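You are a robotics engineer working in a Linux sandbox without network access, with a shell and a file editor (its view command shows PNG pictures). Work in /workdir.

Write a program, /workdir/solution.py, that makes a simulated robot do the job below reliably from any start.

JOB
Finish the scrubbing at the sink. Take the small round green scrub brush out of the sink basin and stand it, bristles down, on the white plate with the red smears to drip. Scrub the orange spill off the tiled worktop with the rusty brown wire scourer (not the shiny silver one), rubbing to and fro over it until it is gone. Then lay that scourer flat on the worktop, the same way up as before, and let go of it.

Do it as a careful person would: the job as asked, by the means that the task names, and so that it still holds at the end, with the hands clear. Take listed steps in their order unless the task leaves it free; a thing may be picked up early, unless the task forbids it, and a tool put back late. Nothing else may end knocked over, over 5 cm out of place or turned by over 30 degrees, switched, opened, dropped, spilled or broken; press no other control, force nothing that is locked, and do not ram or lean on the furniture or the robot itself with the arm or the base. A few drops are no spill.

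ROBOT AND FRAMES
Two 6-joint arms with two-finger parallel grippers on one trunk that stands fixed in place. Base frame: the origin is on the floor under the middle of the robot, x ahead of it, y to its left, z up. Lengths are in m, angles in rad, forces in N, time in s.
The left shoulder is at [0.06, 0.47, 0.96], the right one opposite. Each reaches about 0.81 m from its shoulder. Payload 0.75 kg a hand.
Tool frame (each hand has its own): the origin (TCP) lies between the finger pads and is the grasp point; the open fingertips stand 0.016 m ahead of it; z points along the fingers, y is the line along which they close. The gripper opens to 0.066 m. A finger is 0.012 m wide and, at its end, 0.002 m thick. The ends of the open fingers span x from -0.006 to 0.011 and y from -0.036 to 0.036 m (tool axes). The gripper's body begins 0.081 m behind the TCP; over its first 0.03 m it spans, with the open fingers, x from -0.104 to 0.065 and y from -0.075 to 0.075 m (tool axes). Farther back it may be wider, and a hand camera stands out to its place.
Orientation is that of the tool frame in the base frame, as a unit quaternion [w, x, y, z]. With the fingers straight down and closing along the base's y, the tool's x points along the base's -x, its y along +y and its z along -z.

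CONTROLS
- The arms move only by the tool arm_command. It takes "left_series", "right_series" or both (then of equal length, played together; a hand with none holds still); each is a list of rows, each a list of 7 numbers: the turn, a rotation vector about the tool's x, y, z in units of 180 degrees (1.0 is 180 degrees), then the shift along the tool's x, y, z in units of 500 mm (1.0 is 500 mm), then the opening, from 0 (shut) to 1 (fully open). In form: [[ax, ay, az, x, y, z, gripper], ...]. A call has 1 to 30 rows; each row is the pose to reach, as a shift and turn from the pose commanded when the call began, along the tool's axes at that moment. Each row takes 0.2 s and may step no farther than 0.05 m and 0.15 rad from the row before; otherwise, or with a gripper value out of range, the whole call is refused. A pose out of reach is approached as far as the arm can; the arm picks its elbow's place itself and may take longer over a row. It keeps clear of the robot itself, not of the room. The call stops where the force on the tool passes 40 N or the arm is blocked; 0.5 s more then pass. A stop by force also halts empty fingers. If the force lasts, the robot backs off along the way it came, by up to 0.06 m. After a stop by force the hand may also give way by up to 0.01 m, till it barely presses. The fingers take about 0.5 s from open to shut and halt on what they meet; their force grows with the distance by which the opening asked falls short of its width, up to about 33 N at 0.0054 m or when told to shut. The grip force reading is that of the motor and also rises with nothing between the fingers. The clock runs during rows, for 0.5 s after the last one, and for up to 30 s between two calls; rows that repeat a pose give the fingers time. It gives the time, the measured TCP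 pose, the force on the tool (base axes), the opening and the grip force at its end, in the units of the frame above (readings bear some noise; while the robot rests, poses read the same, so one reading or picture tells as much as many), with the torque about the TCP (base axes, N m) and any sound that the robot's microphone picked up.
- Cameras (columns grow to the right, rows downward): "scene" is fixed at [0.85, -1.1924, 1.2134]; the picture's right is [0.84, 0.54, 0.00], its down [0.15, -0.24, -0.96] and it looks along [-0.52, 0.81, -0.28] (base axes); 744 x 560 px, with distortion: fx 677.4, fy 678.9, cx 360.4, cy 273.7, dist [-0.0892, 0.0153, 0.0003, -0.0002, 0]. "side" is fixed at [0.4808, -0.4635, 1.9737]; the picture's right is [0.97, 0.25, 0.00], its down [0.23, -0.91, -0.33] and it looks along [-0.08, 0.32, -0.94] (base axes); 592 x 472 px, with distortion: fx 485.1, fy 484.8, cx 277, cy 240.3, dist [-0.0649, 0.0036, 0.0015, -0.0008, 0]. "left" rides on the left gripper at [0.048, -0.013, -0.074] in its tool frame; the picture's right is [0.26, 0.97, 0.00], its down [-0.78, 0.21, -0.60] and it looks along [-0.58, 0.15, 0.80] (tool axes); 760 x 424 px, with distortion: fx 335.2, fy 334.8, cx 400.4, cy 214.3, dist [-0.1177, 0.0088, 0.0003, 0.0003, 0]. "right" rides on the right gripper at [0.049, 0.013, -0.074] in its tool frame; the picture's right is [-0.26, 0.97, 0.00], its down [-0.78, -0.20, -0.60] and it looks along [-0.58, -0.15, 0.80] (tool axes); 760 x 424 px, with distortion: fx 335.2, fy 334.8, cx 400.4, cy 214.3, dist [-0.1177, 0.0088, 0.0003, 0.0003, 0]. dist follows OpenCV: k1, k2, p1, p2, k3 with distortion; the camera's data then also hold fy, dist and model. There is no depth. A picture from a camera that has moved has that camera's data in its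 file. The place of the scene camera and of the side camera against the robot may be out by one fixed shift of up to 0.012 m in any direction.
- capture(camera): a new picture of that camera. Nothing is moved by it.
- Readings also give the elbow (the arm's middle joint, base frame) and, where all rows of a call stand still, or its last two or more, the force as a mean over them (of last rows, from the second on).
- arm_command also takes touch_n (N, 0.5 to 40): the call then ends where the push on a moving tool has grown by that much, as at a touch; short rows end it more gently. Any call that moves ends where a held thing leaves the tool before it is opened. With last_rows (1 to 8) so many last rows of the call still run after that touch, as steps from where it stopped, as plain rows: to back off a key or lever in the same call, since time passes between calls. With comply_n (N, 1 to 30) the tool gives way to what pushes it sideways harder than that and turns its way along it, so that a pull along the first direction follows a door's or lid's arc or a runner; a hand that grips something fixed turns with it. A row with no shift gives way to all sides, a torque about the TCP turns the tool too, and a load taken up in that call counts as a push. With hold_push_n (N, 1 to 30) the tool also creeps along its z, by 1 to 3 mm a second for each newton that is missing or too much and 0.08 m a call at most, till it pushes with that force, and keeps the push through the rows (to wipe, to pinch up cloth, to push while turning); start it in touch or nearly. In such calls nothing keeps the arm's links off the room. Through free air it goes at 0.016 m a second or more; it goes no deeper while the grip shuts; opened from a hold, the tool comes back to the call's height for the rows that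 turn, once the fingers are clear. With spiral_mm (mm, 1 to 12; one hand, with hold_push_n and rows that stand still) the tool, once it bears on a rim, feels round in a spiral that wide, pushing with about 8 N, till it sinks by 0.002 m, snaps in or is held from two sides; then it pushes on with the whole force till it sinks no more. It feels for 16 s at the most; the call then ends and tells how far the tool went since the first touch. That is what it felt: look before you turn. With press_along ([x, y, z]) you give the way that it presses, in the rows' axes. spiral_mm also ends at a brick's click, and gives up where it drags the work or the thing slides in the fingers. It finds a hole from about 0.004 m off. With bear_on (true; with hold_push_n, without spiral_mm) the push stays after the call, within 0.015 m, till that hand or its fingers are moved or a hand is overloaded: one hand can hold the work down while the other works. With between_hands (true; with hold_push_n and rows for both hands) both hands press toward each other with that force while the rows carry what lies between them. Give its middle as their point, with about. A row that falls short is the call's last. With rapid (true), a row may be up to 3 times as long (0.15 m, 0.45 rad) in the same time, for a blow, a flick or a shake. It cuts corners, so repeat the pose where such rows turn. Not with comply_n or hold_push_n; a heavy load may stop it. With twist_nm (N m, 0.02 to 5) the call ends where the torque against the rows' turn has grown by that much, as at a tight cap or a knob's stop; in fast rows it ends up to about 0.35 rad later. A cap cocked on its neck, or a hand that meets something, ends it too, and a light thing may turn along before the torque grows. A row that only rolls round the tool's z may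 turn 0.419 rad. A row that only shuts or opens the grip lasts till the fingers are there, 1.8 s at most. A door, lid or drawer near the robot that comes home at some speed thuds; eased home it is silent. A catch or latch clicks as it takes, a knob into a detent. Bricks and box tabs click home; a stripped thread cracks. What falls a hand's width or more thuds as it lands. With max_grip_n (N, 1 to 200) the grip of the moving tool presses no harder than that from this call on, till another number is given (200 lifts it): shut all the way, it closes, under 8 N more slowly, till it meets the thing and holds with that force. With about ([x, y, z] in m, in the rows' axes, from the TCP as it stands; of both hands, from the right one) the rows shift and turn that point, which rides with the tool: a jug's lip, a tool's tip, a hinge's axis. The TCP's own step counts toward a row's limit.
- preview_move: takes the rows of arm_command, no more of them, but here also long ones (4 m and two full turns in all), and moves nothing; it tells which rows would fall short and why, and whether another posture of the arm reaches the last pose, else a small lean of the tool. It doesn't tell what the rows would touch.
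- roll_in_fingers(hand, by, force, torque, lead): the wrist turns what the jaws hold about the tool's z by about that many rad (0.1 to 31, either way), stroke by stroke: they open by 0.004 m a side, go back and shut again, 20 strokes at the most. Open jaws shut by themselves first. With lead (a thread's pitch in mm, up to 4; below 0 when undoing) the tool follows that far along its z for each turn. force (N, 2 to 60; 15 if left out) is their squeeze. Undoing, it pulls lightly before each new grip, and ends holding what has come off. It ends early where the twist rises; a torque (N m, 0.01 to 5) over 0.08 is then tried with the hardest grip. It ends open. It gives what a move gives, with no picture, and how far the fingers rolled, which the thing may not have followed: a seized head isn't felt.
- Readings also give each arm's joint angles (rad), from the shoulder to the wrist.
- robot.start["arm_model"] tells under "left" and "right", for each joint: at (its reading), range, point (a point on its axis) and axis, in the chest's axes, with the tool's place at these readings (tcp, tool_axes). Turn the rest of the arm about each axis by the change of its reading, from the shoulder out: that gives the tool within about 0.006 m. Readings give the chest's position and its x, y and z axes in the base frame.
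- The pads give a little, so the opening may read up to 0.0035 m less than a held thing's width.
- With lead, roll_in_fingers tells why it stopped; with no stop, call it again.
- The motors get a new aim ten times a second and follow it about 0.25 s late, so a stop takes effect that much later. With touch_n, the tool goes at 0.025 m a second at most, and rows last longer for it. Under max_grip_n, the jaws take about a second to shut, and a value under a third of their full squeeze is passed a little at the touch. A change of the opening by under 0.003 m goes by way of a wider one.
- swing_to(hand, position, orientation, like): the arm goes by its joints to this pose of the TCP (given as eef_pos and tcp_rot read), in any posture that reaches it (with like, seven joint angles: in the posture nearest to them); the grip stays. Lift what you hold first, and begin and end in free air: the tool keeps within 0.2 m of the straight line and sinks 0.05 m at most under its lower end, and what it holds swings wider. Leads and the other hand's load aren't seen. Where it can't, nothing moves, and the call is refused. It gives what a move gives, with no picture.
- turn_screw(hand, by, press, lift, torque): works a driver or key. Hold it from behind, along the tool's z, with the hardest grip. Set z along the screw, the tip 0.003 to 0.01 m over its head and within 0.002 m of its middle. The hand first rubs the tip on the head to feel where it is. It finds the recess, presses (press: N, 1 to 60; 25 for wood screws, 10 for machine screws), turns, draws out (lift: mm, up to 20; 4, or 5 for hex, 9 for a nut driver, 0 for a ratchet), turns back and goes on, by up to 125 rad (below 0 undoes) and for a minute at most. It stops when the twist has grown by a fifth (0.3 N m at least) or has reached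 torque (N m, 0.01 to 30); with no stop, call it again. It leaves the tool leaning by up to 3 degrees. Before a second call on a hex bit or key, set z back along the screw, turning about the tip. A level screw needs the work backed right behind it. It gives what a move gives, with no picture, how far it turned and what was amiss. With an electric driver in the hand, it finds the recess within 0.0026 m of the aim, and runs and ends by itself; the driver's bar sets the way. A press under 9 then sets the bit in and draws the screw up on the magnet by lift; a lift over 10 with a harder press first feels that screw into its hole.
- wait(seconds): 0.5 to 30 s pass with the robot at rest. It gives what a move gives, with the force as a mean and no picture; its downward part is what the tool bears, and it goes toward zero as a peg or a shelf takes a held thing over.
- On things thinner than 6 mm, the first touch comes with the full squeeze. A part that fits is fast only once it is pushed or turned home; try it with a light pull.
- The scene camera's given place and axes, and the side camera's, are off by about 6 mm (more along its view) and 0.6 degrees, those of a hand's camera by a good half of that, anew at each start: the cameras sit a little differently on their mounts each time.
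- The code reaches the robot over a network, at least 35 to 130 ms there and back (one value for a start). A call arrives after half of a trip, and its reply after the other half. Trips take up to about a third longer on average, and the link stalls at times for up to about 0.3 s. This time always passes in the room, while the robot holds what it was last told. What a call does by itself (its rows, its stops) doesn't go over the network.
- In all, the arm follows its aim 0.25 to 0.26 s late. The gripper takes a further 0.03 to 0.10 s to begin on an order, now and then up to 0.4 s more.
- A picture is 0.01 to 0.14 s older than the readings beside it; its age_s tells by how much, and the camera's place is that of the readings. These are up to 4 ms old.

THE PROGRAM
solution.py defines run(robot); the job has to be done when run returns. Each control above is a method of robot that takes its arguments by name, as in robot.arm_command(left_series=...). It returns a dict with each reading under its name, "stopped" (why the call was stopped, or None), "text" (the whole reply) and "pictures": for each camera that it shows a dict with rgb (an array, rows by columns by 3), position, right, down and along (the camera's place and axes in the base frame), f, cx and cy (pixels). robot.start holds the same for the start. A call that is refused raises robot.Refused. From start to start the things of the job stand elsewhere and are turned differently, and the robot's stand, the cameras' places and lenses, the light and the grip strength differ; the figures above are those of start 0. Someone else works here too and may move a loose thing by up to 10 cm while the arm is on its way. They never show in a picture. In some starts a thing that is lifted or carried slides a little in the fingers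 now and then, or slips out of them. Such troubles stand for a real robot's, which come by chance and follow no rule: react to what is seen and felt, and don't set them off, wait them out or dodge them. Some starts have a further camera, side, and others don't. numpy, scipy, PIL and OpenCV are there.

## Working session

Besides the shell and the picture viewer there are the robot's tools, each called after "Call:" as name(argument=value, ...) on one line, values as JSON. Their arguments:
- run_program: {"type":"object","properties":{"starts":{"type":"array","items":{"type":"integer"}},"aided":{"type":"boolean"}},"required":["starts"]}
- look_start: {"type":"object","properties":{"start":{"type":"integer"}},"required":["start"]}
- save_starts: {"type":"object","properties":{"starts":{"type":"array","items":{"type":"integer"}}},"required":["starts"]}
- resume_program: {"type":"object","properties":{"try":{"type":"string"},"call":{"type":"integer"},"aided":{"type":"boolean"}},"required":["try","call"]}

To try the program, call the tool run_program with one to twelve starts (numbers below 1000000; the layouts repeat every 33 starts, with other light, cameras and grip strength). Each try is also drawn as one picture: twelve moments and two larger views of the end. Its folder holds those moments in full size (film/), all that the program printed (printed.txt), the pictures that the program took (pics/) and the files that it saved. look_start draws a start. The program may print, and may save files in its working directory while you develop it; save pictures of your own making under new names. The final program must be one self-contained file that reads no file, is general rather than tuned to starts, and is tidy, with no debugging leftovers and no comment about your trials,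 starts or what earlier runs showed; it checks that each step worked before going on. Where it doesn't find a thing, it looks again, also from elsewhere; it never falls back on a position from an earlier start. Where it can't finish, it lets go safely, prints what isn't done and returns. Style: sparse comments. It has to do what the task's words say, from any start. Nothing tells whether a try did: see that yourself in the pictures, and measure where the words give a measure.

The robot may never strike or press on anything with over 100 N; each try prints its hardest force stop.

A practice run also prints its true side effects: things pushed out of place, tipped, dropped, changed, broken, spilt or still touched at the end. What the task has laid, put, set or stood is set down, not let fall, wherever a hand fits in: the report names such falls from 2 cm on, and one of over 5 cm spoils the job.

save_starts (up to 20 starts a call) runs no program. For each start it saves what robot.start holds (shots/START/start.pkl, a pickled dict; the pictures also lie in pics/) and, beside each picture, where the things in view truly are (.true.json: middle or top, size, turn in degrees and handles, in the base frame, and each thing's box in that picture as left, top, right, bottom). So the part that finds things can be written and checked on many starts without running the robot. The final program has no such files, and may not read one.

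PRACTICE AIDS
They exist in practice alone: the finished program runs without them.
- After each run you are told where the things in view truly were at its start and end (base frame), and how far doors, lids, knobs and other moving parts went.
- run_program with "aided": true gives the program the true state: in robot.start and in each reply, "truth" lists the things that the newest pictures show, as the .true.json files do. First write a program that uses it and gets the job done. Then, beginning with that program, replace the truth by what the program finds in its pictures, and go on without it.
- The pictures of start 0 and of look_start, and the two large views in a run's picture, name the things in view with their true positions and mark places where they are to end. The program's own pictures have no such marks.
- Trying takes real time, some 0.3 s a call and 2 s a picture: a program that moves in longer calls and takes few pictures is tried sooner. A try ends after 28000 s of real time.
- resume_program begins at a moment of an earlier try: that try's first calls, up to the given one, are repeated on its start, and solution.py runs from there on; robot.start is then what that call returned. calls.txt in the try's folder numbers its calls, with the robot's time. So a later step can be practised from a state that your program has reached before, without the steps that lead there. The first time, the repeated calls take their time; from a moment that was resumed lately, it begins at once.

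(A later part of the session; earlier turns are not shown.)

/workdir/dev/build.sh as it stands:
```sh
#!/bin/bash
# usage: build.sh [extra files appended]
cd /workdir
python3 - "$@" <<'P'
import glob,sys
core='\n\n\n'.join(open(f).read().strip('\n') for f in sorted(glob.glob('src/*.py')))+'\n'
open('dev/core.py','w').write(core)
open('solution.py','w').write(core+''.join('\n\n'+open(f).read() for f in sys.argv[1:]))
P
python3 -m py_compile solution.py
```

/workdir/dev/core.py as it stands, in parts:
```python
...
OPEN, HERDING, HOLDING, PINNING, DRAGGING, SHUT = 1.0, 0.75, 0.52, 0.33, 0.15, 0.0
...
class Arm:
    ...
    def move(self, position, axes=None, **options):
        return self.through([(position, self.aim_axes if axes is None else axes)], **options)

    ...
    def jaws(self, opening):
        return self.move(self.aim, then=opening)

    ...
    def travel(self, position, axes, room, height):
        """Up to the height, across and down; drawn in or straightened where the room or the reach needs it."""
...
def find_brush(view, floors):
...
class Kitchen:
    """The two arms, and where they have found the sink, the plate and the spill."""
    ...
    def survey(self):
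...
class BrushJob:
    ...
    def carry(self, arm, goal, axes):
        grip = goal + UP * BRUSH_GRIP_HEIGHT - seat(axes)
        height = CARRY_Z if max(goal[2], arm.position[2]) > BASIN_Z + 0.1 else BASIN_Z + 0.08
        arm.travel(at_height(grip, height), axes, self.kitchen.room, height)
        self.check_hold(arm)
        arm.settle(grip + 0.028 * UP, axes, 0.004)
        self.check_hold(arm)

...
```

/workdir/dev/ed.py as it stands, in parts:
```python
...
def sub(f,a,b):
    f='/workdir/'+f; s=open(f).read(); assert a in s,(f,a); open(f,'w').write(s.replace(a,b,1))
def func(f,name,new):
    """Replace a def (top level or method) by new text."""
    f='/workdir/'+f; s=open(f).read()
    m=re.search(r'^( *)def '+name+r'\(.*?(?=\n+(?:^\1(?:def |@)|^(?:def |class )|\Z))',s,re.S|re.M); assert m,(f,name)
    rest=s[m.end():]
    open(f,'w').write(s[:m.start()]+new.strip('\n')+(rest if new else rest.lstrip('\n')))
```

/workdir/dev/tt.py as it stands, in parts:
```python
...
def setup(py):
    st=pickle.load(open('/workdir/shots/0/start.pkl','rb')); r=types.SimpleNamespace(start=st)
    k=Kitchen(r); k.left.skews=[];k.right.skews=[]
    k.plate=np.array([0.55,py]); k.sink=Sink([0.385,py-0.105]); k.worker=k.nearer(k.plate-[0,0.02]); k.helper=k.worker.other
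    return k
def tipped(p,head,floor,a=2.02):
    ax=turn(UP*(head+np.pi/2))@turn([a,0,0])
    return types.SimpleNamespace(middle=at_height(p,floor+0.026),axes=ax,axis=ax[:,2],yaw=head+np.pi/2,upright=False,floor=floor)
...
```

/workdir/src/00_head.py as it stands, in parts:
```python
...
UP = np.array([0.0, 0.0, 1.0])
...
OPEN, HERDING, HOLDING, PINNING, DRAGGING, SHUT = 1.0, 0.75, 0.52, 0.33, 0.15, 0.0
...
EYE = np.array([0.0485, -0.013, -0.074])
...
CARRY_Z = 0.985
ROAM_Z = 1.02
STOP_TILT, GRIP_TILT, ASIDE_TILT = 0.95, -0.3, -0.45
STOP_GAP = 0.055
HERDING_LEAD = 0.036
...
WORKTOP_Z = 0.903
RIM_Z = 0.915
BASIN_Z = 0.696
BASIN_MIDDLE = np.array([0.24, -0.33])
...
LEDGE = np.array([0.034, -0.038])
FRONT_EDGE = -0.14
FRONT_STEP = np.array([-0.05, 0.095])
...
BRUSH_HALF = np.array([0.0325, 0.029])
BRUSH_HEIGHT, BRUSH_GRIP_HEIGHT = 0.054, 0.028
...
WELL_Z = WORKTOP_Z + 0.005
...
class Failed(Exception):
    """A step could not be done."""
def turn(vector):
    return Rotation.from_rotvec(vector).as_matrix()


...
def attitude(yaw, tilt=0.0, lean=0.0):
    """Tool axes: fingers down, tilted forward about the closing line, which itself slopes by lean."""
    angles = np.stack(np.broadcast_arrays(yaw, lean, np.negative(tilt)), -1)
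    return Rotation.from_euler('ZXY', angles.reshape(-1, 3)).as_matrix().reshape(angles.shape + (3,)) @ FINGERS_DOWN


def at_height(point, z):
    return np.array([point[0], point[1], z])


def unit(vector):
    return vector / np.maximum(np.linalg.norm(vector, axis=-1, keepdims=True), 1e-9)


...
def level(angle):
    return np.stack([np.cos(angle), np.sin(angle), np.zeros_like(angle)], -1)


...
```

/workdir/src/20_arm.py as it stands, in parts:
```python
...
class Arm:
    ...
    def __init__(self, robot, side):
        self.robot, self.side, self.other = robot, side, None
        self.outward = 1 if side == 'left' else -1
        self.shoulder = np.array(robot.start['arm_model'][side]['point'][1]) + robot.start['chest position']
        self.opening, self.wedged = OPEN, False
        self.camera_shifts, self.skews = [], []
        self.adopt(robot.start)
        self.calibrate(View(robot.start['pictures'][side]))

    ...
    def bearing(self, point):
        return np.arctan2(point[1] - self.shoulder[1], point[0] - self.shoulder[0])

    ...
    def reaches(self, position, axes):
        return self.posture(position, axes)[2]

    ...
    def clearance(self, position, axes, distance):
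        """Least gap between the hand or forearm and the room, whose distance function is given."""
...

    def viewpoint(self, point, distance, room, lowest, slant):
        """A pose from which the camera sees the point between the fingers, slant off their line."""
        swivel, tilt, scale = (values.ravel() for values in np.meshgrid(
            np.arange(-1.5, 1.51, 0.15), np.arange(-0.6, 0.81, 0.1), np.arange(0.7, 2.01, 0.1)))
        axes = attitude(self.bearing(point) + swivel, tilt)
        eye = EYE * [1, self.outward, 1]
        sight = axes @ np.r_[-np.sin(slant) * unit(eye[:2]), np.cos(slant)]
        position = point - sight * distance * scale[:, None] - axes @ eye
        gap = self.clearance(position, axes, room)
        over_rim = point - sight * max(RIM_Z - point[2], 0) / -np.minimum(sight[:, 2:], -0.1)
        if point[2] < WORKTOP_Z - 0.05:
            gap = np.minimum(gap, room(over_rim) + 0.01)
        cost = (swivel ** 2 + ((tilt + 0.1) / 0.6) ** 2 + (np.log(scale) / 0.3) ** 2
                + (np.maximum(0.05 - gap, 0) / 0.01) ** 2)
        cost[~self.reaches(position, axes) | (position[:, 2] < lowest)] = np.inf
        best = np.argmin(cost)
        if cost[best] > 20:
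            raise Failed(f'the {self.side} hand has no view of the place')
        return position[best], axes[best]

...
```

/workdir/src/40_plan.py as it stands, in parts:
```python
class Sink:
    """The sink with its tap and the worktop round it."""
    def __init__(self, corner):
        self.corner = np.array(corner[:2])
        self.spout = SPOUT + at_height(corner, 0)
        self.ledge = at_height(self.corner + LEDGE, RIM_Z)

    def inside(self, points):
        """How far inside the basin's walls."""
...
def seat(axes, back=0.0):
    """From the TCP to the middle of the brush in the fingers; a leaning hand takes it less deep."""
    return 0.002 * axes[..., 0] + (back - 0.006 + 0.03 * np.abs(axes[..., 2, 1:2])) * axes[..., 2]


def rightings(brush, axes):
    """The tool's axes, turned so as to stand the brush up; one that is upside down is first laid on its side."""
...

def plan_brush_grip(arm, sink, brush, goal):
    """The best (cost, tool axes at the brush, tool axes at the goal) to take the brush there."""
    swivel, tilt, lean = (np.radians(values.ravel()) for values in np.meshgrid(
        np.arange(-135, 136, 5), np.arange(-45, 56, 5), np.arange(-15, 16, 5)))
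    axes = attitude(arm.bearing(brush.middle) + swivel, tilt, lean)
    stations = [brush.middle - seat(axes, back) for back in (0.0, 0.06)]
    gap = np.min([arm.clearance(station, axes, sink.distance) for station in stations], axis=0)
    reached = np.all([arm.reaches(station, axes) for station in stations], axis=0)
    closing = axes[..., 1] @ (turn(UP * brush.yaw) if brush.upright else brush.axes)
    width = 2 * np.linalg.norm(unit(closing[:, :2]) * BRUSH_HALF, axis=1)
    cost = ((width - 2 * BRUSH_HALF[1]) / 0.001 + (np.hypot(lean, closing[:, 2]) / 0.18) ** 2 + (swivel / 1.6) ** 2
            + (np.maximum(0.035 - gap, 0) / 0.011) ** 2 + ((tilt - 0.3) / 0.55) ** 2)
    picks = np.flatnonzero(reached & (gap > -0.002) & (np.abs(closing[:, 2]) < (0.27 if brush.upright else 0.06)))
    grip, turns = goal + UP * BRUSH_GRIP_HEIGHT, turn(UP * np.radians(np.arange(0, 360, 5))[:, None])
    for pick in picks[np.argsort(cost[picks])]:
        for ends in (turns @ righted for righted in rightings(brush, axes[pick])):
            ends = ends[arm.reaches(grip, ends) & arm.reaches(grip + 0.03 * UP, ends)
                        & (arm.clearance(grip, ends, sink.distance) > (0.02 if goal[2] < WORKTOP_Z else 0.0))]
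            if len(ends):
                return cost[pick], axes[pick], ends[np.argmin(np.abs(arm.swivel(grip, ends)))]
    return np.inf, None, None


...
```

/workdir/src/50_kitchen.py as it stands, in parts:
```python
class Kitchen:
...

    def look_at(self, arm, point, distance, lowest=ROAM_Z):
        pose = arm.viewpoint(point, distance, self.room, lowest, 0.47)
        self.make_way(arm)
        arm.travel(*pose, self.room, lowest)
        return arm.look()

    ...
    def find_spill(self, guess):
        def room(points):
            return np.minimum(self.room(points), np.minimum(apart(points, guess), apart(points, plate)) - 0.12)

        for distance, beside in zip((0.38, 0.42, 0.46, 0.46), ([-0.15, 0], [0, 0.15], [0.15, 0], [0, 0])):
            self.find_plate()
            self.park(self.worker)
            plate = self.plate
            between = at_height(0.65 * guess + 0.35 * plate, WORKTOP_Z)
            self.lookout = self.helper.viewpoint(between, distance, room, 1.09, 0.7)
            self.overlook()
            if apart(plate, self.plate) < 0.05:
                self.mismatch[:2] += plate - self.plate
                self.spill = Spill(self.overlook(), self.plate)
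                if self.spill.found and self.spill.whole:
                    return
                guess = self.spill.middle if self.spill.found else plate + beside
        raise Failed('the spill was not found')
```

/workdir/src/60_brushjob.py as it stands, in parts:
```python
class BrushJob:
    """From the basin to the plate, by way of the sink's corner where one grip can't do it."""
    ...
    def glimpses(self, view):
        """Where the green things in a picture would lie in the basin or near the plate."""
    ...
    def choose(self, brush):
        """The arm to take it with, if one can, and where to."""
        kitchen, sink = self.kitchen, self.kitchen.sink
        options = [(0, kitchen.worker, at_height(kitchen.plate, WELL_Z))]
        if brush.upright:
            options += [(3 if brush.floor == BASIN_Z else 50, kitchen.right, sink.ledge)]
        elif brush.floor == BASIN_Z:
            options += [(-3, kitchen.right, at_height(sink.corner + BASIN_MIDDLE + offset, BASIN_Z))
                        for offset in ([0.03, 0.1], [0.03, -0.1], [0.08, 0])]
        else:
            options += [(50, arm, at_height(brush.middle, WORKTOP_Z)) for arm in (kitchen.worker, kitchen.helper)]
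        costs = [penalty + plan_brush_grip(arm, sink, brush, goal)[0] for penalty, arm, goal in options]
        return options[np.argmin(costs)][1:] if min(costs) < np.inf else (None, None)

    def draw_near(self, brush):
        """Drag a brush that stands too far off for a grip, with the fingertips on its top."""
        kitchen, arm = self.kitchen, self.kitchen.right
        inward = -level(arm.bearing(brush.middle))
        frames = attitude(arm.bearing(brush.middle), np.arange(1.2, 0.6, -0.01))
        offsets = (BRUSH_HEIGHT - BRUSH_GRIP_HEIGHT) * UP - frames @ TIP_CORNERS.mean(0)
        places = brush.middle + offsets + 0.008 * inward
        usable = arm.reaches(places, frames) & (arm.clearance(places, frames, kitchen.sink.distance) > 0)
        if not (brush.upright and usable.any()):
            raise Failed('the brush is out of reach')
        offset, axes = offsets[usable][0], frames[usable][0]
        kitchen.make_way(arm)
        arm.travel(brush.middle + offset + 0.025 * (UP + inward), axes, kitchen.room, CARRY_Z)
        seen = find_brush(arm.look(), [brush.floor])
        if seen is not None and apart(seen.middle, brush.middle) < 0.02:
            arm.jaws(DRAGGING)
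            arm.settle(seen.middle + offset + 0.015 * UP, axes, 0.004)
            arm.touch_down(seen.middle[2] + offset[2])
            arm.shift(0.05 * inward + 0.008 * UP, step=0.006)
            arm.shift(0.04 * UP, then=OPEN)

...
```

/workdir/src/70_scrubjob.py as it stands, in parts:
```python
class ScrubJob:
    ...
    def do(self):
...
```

View /workdir/dev/m1.jpg

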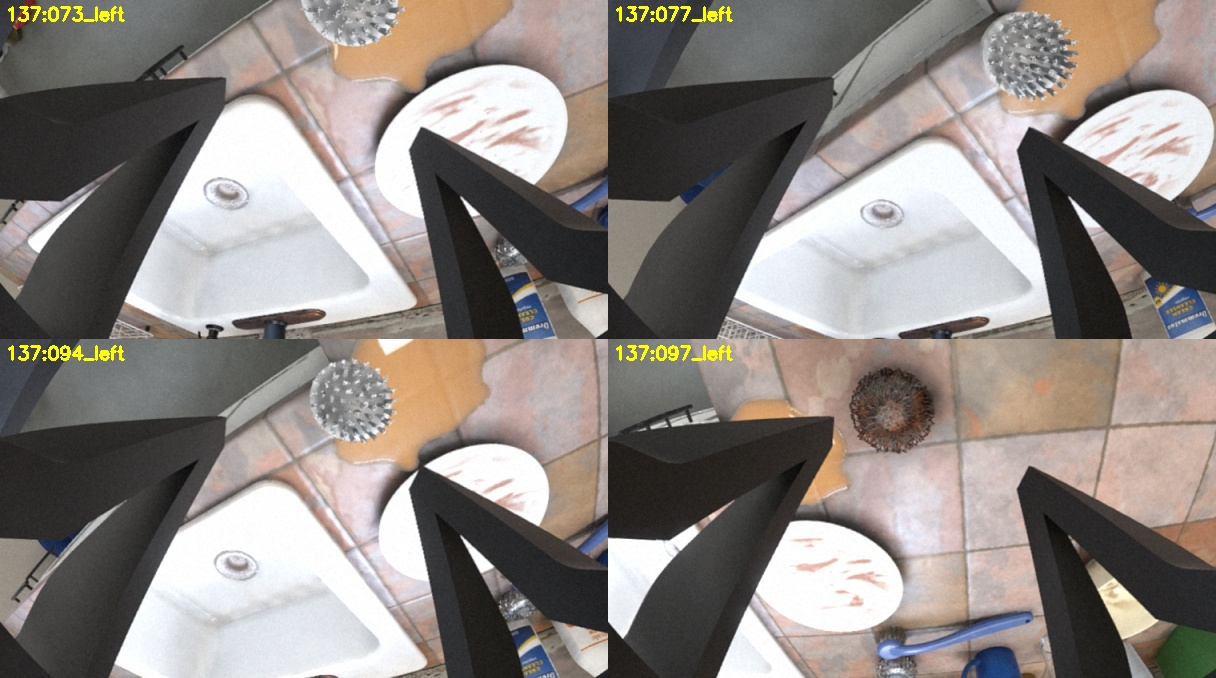

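```bash
cd /workdir/dev; cat > p.py <<'E'
from ed import *
A='src/20_arm.py'; S='src/70_scrubjob.py'; B='src/60_brushjob.py'; P='src/40_plan.py'; K='src/50_kitchen.py'
sub(A,'def viewpoint(self, point, distance, room, lowest, slant):','def viewpoint(self, point, distance, room, lowest, slant, best_tilt):')
sub(A,'((tilt + 0.1) / 0.6) ** 2','((tilt - best_tilt) / 0.6) ** 2')
sub(A,'''        eye = EYE * [1, self.outward, 1]
        sight = axes @ np.r_[-np.sin(slant) * unit(eye[:2]), np.cos(slant)]
        position = point - sight * distance * scale[:, None] - axes @ eye
''','''        sight = axes @ np.r_[-np.sin(slant) * unit(self.eye[:2]), np.cos(slant)]
        position = point - sight * distance * scale[:, None] - axes @ self.eye
''')
sub(A,'''        self.opening, self.wedged = OPEN, False
''','''        self.eye = EYE * [1, self.outward, 1]
        self.opening, self.wedged = OPEN, False
''')
sub('src/00_head.py','STOP_GAP = ','STEEP_VIEW, SLANTED_VIEW = -0.1, 0.55\nSTOP_GAP = ')
sub(K,'lowest=ROAM_Z):','lowest=ROAM_Z, tilt=STEEP_VIEW):')
sub(K,'lowest, 0.47)','lowest, 0.47, tilt)')
sub(K,'1.09, 0.7)','1.09, 0.7, STEEP_VIEW)')
func(B,'seek','''
    def search(self, expected, tilt):
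        kitchen, hints, tried = self.kitchen, self.hints(), []
        while (point := expected.pop() if expected else next(hints, None)) is not None:
            tried.append(point)
            try:
                view = (kitchen.look_at(kitchen.right, point, 0.36, CARRY_Z, tilt) if point[2] < WORKTOP_Z
                        else kitchen.look_at(kitchen.worker, point, 0.24, ROAM_Z, tilt))
            except Failed:
                continue
            brush = find_brush(view, (BASIN_Z, WELL_Z))
            fresh = [place for place in self.glimpses(view) if np.linalg.norm(place - tried, axis=1).min() > 0.06]
            if brush is not None and (brush.share > 0.9 or not fresh):
                return brush
            expected += fresh
        return None

    def seek(self, expected):
        """From above, then at a slant: a brush that is upside down hides its cap."""
        brush = self.search(list(expected), STEEP_VIEW) or self.search(list(expected), SLANTED_VIEW)
        if brush is None:
            raise Failed('the brush was not found')
        return brush
''')
func(P,'plan_brush_grip','''
def brush_grips(arm, sink, brush):
    """The costs and tool axes of the grips in which the camera sees the cap, best first."""
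    swivel, tilt, lean = (np.radians(values.ravel()) for values in np.meshgrid(
        np.arange(-135, 136, 5), np.arange(-45, 56, 5), np.arange(-15, 16, 5)))
    axes = attitude(arm.bearing(brush.middle) + swivel, tilt, lean)
    stations = [brush.middle - seat(axes, back) for back in (0.0, 0.06)]
    gap = np.min([arm.clearance(station, axes, sink.distance) for station in stations], axis=0)
    reached = np.all([arm.reaches(station, axes) for station in stations], axis=0)
    seen = unit(axes @ arm.eye - seat(axes, 0.06)) @ brush.axis > -0.6
    closing = axes[..., 1] @ (turn(UP * brush.yaw) if brush.upright else brush.axes)
    width = 2 * np.linalg.norm(unit(closing[:, :2]) * BRUSH_HALF, axis=1)
    cost = ((width - 2 * BRUSH_HALF[1]) / 0.001 + (np.hypot(lean, closing[:, 2]) / 0.18) ** 2 + (swivel / 1.6) ** 2
            + (np.maximum(0.035 - gap, 0) / 0.011) ** 2 + ((tilt - 0.3) / 0.55) ** 2)
    square = np.abs(closing[:, 2]) < (0.27 if brush.upright else 0.06)
    picks = np.flatnonzero(reached & seen & square & (gap > -0.002))
    return [(cost[pick], axes[pick]) for pick in picks[np.argsort(cost[picks])]]


def plan_brush_move(arm, sink, brush, goal):
    """The best (cost, tool axes at the brush, at the goal); if it can't be righted, its cap is to face the arm."""
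    grip, turns = goal + UP * BRUSH_GRIP_HEIGHT, turn(UP * np.radians(np.arange(0, 360, 5))[:, None])
    for righting, (cost, axes) in itertools.product((True, False), brush_grips(arm, sink, brush)):
        for ends in (turns @ end for end in (rightings(brush, axes) if righting else [axes])):
            usable = (arm.reaches(grip, ends) & arm.reaches(grip + 0.03 * UP, ends)
                      & (arm.clearance(grip, ends, sink.distance) > (0.02 if goal[2] < WORKTOP_Z else 0.0)))
            awkward = np.abs(arm.swivel(grip, ends)) if righting else turns @ brush.axis @ level(arm.bearing(goal))
            if usable.any():
                return cost + (0 if righting else 40), axes, ends[usable][np.argmin(awkward[usable])]
    return np.inf, None, None
''')
sub(B,'plan_brush_grip','plan_brush_move'); sub(B,'plan_brush_grip','plan_brush_move')
sub(B,'if not (brush.upright and usable.any()):','if brush.floor != BASIN_Z or not usable.any():')
sub(B,'([0.03, 0.1], [0.03, -0.1], [0.08, 0])','([0.03, -0.1], [0.03, 0.1], [0.08, 0])')
sub('dev/dbg.py','plan_brush_grip','plan_brush_move')
E
python3 p.py; ./build.sh dev/dbg.py; python3 flake.py; cat > tt2.py <<'E'
from tt import *
import tt,time
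from multiprocessing import Pool
def steps(j,b):
    out=''
    for n in range(5):
        arm,goal=j.choose(b)
        if arm is None: return out+'.'
        c,a,e=plan_brush_move(arm,j.kitchen.sink,b,goal)
        ax=e@a.T@b.axis; out+='p' if goal[2]==WELL_Z else 'b' if goal[2]==BASIN_Z else 'w'
        if ax[2]>0.8: return out.upper()
        b=tipped(goal,np.arctan2(ax[1],ax[0]),BASIN_Z if goal[2]==BASIN_Z else WELL_Z,2.9 if ax[2]<-0.8 else 2.02)
    return out+'!'
def lay(py):
    k=setup(py); k.sink=Sink([0.39,py-0.148]); j=BrushJob(k); o=[f'plate {py}']
    c=k.sink.corner+BASIN_MIDDLE
    for name,p,fl in [('plate',k.plate,WELL_Z),('spill',k.plate+[-.16,.03],WELL_Z),('corner',k.plate+[-.13,-.09],WELL_Z)]+[(f'b{o}',c+o,BASIN_Z) for o in ([0,.1],[.1,.15],[.1,0],[-.1,.15],[0,.22],[-.14,.1])]:
        o.append(f'{name:14}'+' '.join(f'{steps(j,tipped(p,np.radians(h),fl)):4}' for h in range(0,360,45))+' | '+' '.join(f'{steps(j,tipped(p,np.radians(h),fl,2.9)):4}' for h in (0,120,240)))
    return '\n'.join(o)
with Pool(2) as p: print('\n'.join(p.map(lay,[float(a) for a in sys.argv[1:]])))
E
time OMP_NUM_THREADS=1 timeout 570 python3 tt2.py -0.08 0.22
```

```text
undefined {}
unused []
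long []
plate -0.08
plate         ppppp! .    ppppp! P    P    P    P    .    | ppppp! ppppp! ppppp!
spill         PP   W    PP   P    P    P    P    P    | ppppp! ppppp! ppppp!
corner        P    PP   P    P    P    P    P    P    | ppppp! ppppp! ppppp!
b[0, 0.1]     .    BB   BP   B    P    B    B    BB   | bbbbb! bbbbb! bbbbb!
b[0.1, 0.15]  .    BBB  .    P    B    B    .    .    | bbbbb! bbbbb! bbbbb!
b[0.1, 0]     .    .    .    B    B    B    .    BBP  | bbbbb! bbbbb! bbbbb!
b[-0.1, 0.15] BB   BB   BP   BB   BBP  BB   B    B    | bbbbb! bbbbb! bbbbb!
b[0, 0.22]    .    .    bbbbb! BBB  BP   B    B    BP   | bbbbb! bbbbb! bbbbb!
b[-0.14, 0.1] P    B    .    bbbbb! bbbbb! BBB  .    B    | .    BBP  bbbbb!
plate 0.22
plate         .    P    P    P    P    P    PP   .    | PP   PP   PP  
spill         P    P    P    P    P    P    P    P    | PP   PP   PP  
corner        P    P    P    P    P    P    P    PP   | PP   PP   PP  
b[0, 0.1]     .    .    BB   bbbbb! bbbbb! B    B    .    | bbbbb! bbbbb! bbbbb!
b[0.1, 0.15]  .    .    .    .    .    .    .    .    | .    .    .   
b[0.1, 0]     .    .    .    .    bbbbb! B    .    .    | bbbbb! bbbbb! BBB 
b[-0.1, 0.15] BB   .    bbbbb! BB   BB   BB   B    B    | bbbbb! bbbbb! bbbbb!
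b[0, 0.22]    .    .    .    .    .    .    .    .    | .    .    .   
b[-0.14, 0.1] bbbbb! BB   .    bbbbb! BB   BB   B    B    | bbbbb! bbbbb! bbbbb!
real	3m33.359s
user	6m10.986s
sys	0m24.762s
```

```bash
cd /workdir/dev; cat > p.py <<'E'
from ed import *
A='src/20_arm.py'; S='src/70_scrubjob.py'; B='src/60_brushjob.py'; P='src/40_plan.py'; K='src/50_kitchen.py'
func(P,'plan_brush_move','''
def plan_brush_move(arm, sink, brush, goal):
    """The best (cost, tool axes at the brush, at the goal); on the bare worktop it may lie, its cap toward the arm."""
    grip, turns = goal + UP * BRUSH_GRIP_HEIGHT, turn(UP * np.radians(np.arange(0, 360, 5))[:, None])
    grips = brush_grips(arm, sink, brush)
    moves = ((cost, axes, end) for cost, axes in grips for end in rightings(brush, axes))
    lying = [(cost + 60, axes, None) for cost, axes in grips if goal[2] == WORKTOP_Z]
    for cost, axes, end in itertools.chain(moves, lying):
        ends = turns @ (axes if end is None else end)
        usable = (arm.reaches(grip, ends) & arm.reaches(grip + 0.03 * UP, ends)
                  & (arm.clearance(grip, ends, sink.distance) > (0.02 if goal[2] < WORKTOP_Z else 0.0)))
        if usable.any():
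            awkward = turns @ brush.axis @ level(arm.bearing(goal)) if end is None else np.abs(arm.swivel(grip, ends))
            return cost, axes, ends[usable][np.argmin(awkward[usable])]
    return np.inf, None, None
''')
sub(P,'''        self.ledge = at_height(self.corner + LEDGE, RIM_Z)
''','''        self.ledge = at_height(self.corner + LEDGE, RIM_Z)
        self.beside = at_height(self.corner + BESIDE_SINK, WORKTOP_Z)
''')
sub('src/00_head.py','FRONT_EDGE = ','BESIDE_SINK = np.array([0.015, 0.05])\nFRONT_EDGE = ')
sub(B,'''        elif brush.floor == BASIN_Z:
            options += [(-3, kitchen.right, at_height(sink.corner + BASIN_MIDDLE + offset, BASIN_Z))
                        for offset in ([0.03, -0.1], [0.03, 0.1], [0.08, 0])]
        else:
            options += [(50, arm, at_height(brush.middle, WORKTOP_Z)) for arm in (kitchen.worker, kitchen.helper)]
''','''        else:
            options += [(-3, kitchen.right, at_height(sink.corner + BASIN_MIDDLE + offset, BASIN_Z))
                        for offset in ([0.03, -0.1], [0.03, 0.1], [0.08, 0]) if brush.floor == BASIN_Z]
            options += [(30, arm, sink.beside) for arm in (kitchen.left, kitchen.right)]
''')
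E
python3 p.py; ./build.sh dev/dbg.py; python3 flake.py; time OMP_NUM_THREADS=1 timeout 570 python3 tt2.py -0.08 0.22 0.12 0.17
```

```text
undefined {}
unused []
long []
plate -0.08
plate         WP   .    WP   P    P    P    P    .    | PWP  PWP  PWP 
spill         WP   W    WP   P    P    P    P    P    | PWP  PWP  PWP 
corner        P    WP   P    P    P    P    P    P    | PWP  PWP  PWP 
b[0, 0.1]     .    WP   WP   B    P    B    B    WP   | BWP  BWP  BWP 
b[0.1, 0.15]  .    WP   .    P    B    B    .    .    | BWP  BWP  BWP 
b[0.1, 0]     .    .    .    B    B    B    .    WP   | BWP  BWP  BWP 
b[-0.1, 0.15] WP   WP   WP   WP   WP   WP   B    B    | WPWP BWP  BWP 
b[0, 0.22]    .    .    WP   WP   WP   B    B    WP   | BWP  BWP  BWP 
b[-0.14, 0.1] P    B    .    WP   WP   WP   .    B    | .    BWP  BWP 
plate 0.22
plate         .    P    P    P    P    P    WP   .    | PP   PP   PP  
spill         P    P    P    P    P    P    P    P    | PP   PP   PP  
corner        P    P    P    P    P    P    P    WP   | PP   PP   PP  
b[0, 0.1]     .    .    .    .    WP   B    B    .    | b.   b.   b.  
b[0.1, 0.15]  .    .    .    .    .    .    .    .    | .    .    .   
b[0.1, 0]     .    .    .    .    WP   B    .    .    | b.   b.   b.  
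b[-0.1, 0.15] .    .    .    .    .    .    B    B    | b.   b.   b.  
b[0, 0.22]    .    .    .    .    .    .    .    .    | .    .    .   
b[-0.14, 0.1] .    .    .    .    .    .    B    B    | b.   b.   b.  
plate 0.12
plate         WP   WP   P    P    P    P    WP   .    | PWP  PWP  PWP 
spill         P    P    P    P    P    P    P    WP   | PWP  PWP  PWP 
corner        WP   P    P    P    P    P    W    W    | PWP  PWP  PWP 
b[0, 0.1]     .    .    WP   B    W    B    B    WWP  | BWP  BWP  BWW 
b[0.1, 0.15]  .    .    .    .    .    .    .    .    | .    .    .   
b[0.1, 0]     .    .    .    B    B    B    .    .    | BWP  BWP  BWP 
b[-0.1, 0.15] WW   .    WW   WWP  WP   WP   B    B    | BWP  BWP  BWP 
b[0, 0.22]    .    .    .    .    WP   B    B    .    | BWP  BWP  BWP 
b[-0.14, 0.1] W    WW   .    WW   WP   WP   B    B    | .    BWP  BWP 
plate 0.17
plate         .    P    P    P    P    P    WP   .    | PP   PP   PP  
spill         P    P    P    P    P    P    P    WP   | PP   PP   PP  
corner        WP   P    P    P    P    P    W    .    | PP   PP   PP  
b[0, 0.1]     .    .    WP   WP   WP   B    B    WP   | BWW  BWW  BWW 
b[0.1, 0.15]  .    .    .    .    .    .    .    .    | .    .    .   
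b[0.1, 0]     .    .    .    .    B    B    .    .    | BWW  BWW  BWW 
b[-0.1, 0.15] .    .    WP   WP   .    WP   B    B    | BWW  BWP  BWP 
b[0, 0.22]    .    .    .    .    WP   B    B    .    | BWW  BWP  BWW 
b[-0.14, 0.1] WW   .    .    WP   WP   .    B    B    | BWW  BWW  BWP 
real	5m46.974s
user	9m31.046s
sys	0m41.075s
```

```bash
cd /workdir/dev; cat > e19.py <<'E'
def _run(robot):
    k = Kitchen(robot); k.survey()
    rng = np.random.default_rng(int(k.plate[0] * 1e7)); carry = BrushJob.carry; left = [1]
    def c(s, arm, goal, axes):
        if left[0] and (arm is k.worker or rng.random() < 0.4):
            left[0] -= 1
            p = arm.position + 0.13 * UP if arm is k.right else at_height(0.55 * arm.position + 0.45 * goal, 0.985)
            if arm is k.right and rng.random() < 0.3 and arm is k.worker:
                p = at_height(goal + [-0.04, -0.07, 0], 0.985); arm.travel(p, axes, k.room, 0.985)
            for _ in range(200):
                a = turn(level(rng.uniform(0, 6.3)) * rng.uniform(0.6, 0.9)) @ arm.aim_axes
                if arm.reaches(p, a) and arm.clearance(p, a, k.room) > 0.02: break
            else: a = arm.aim_axes
            arm.move(p); arm.move(p, a); arm.jaws(OPEN); arm.jaws(SHUT)
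            raise Failed('dropped for practice')
        carry(s, arm, goal, axes)
    BrushJob.carry = c
    BrushJob(k).do([])
E
./build.sh dev/dbg.py dev/e19.py
```

```text
(no output)
```

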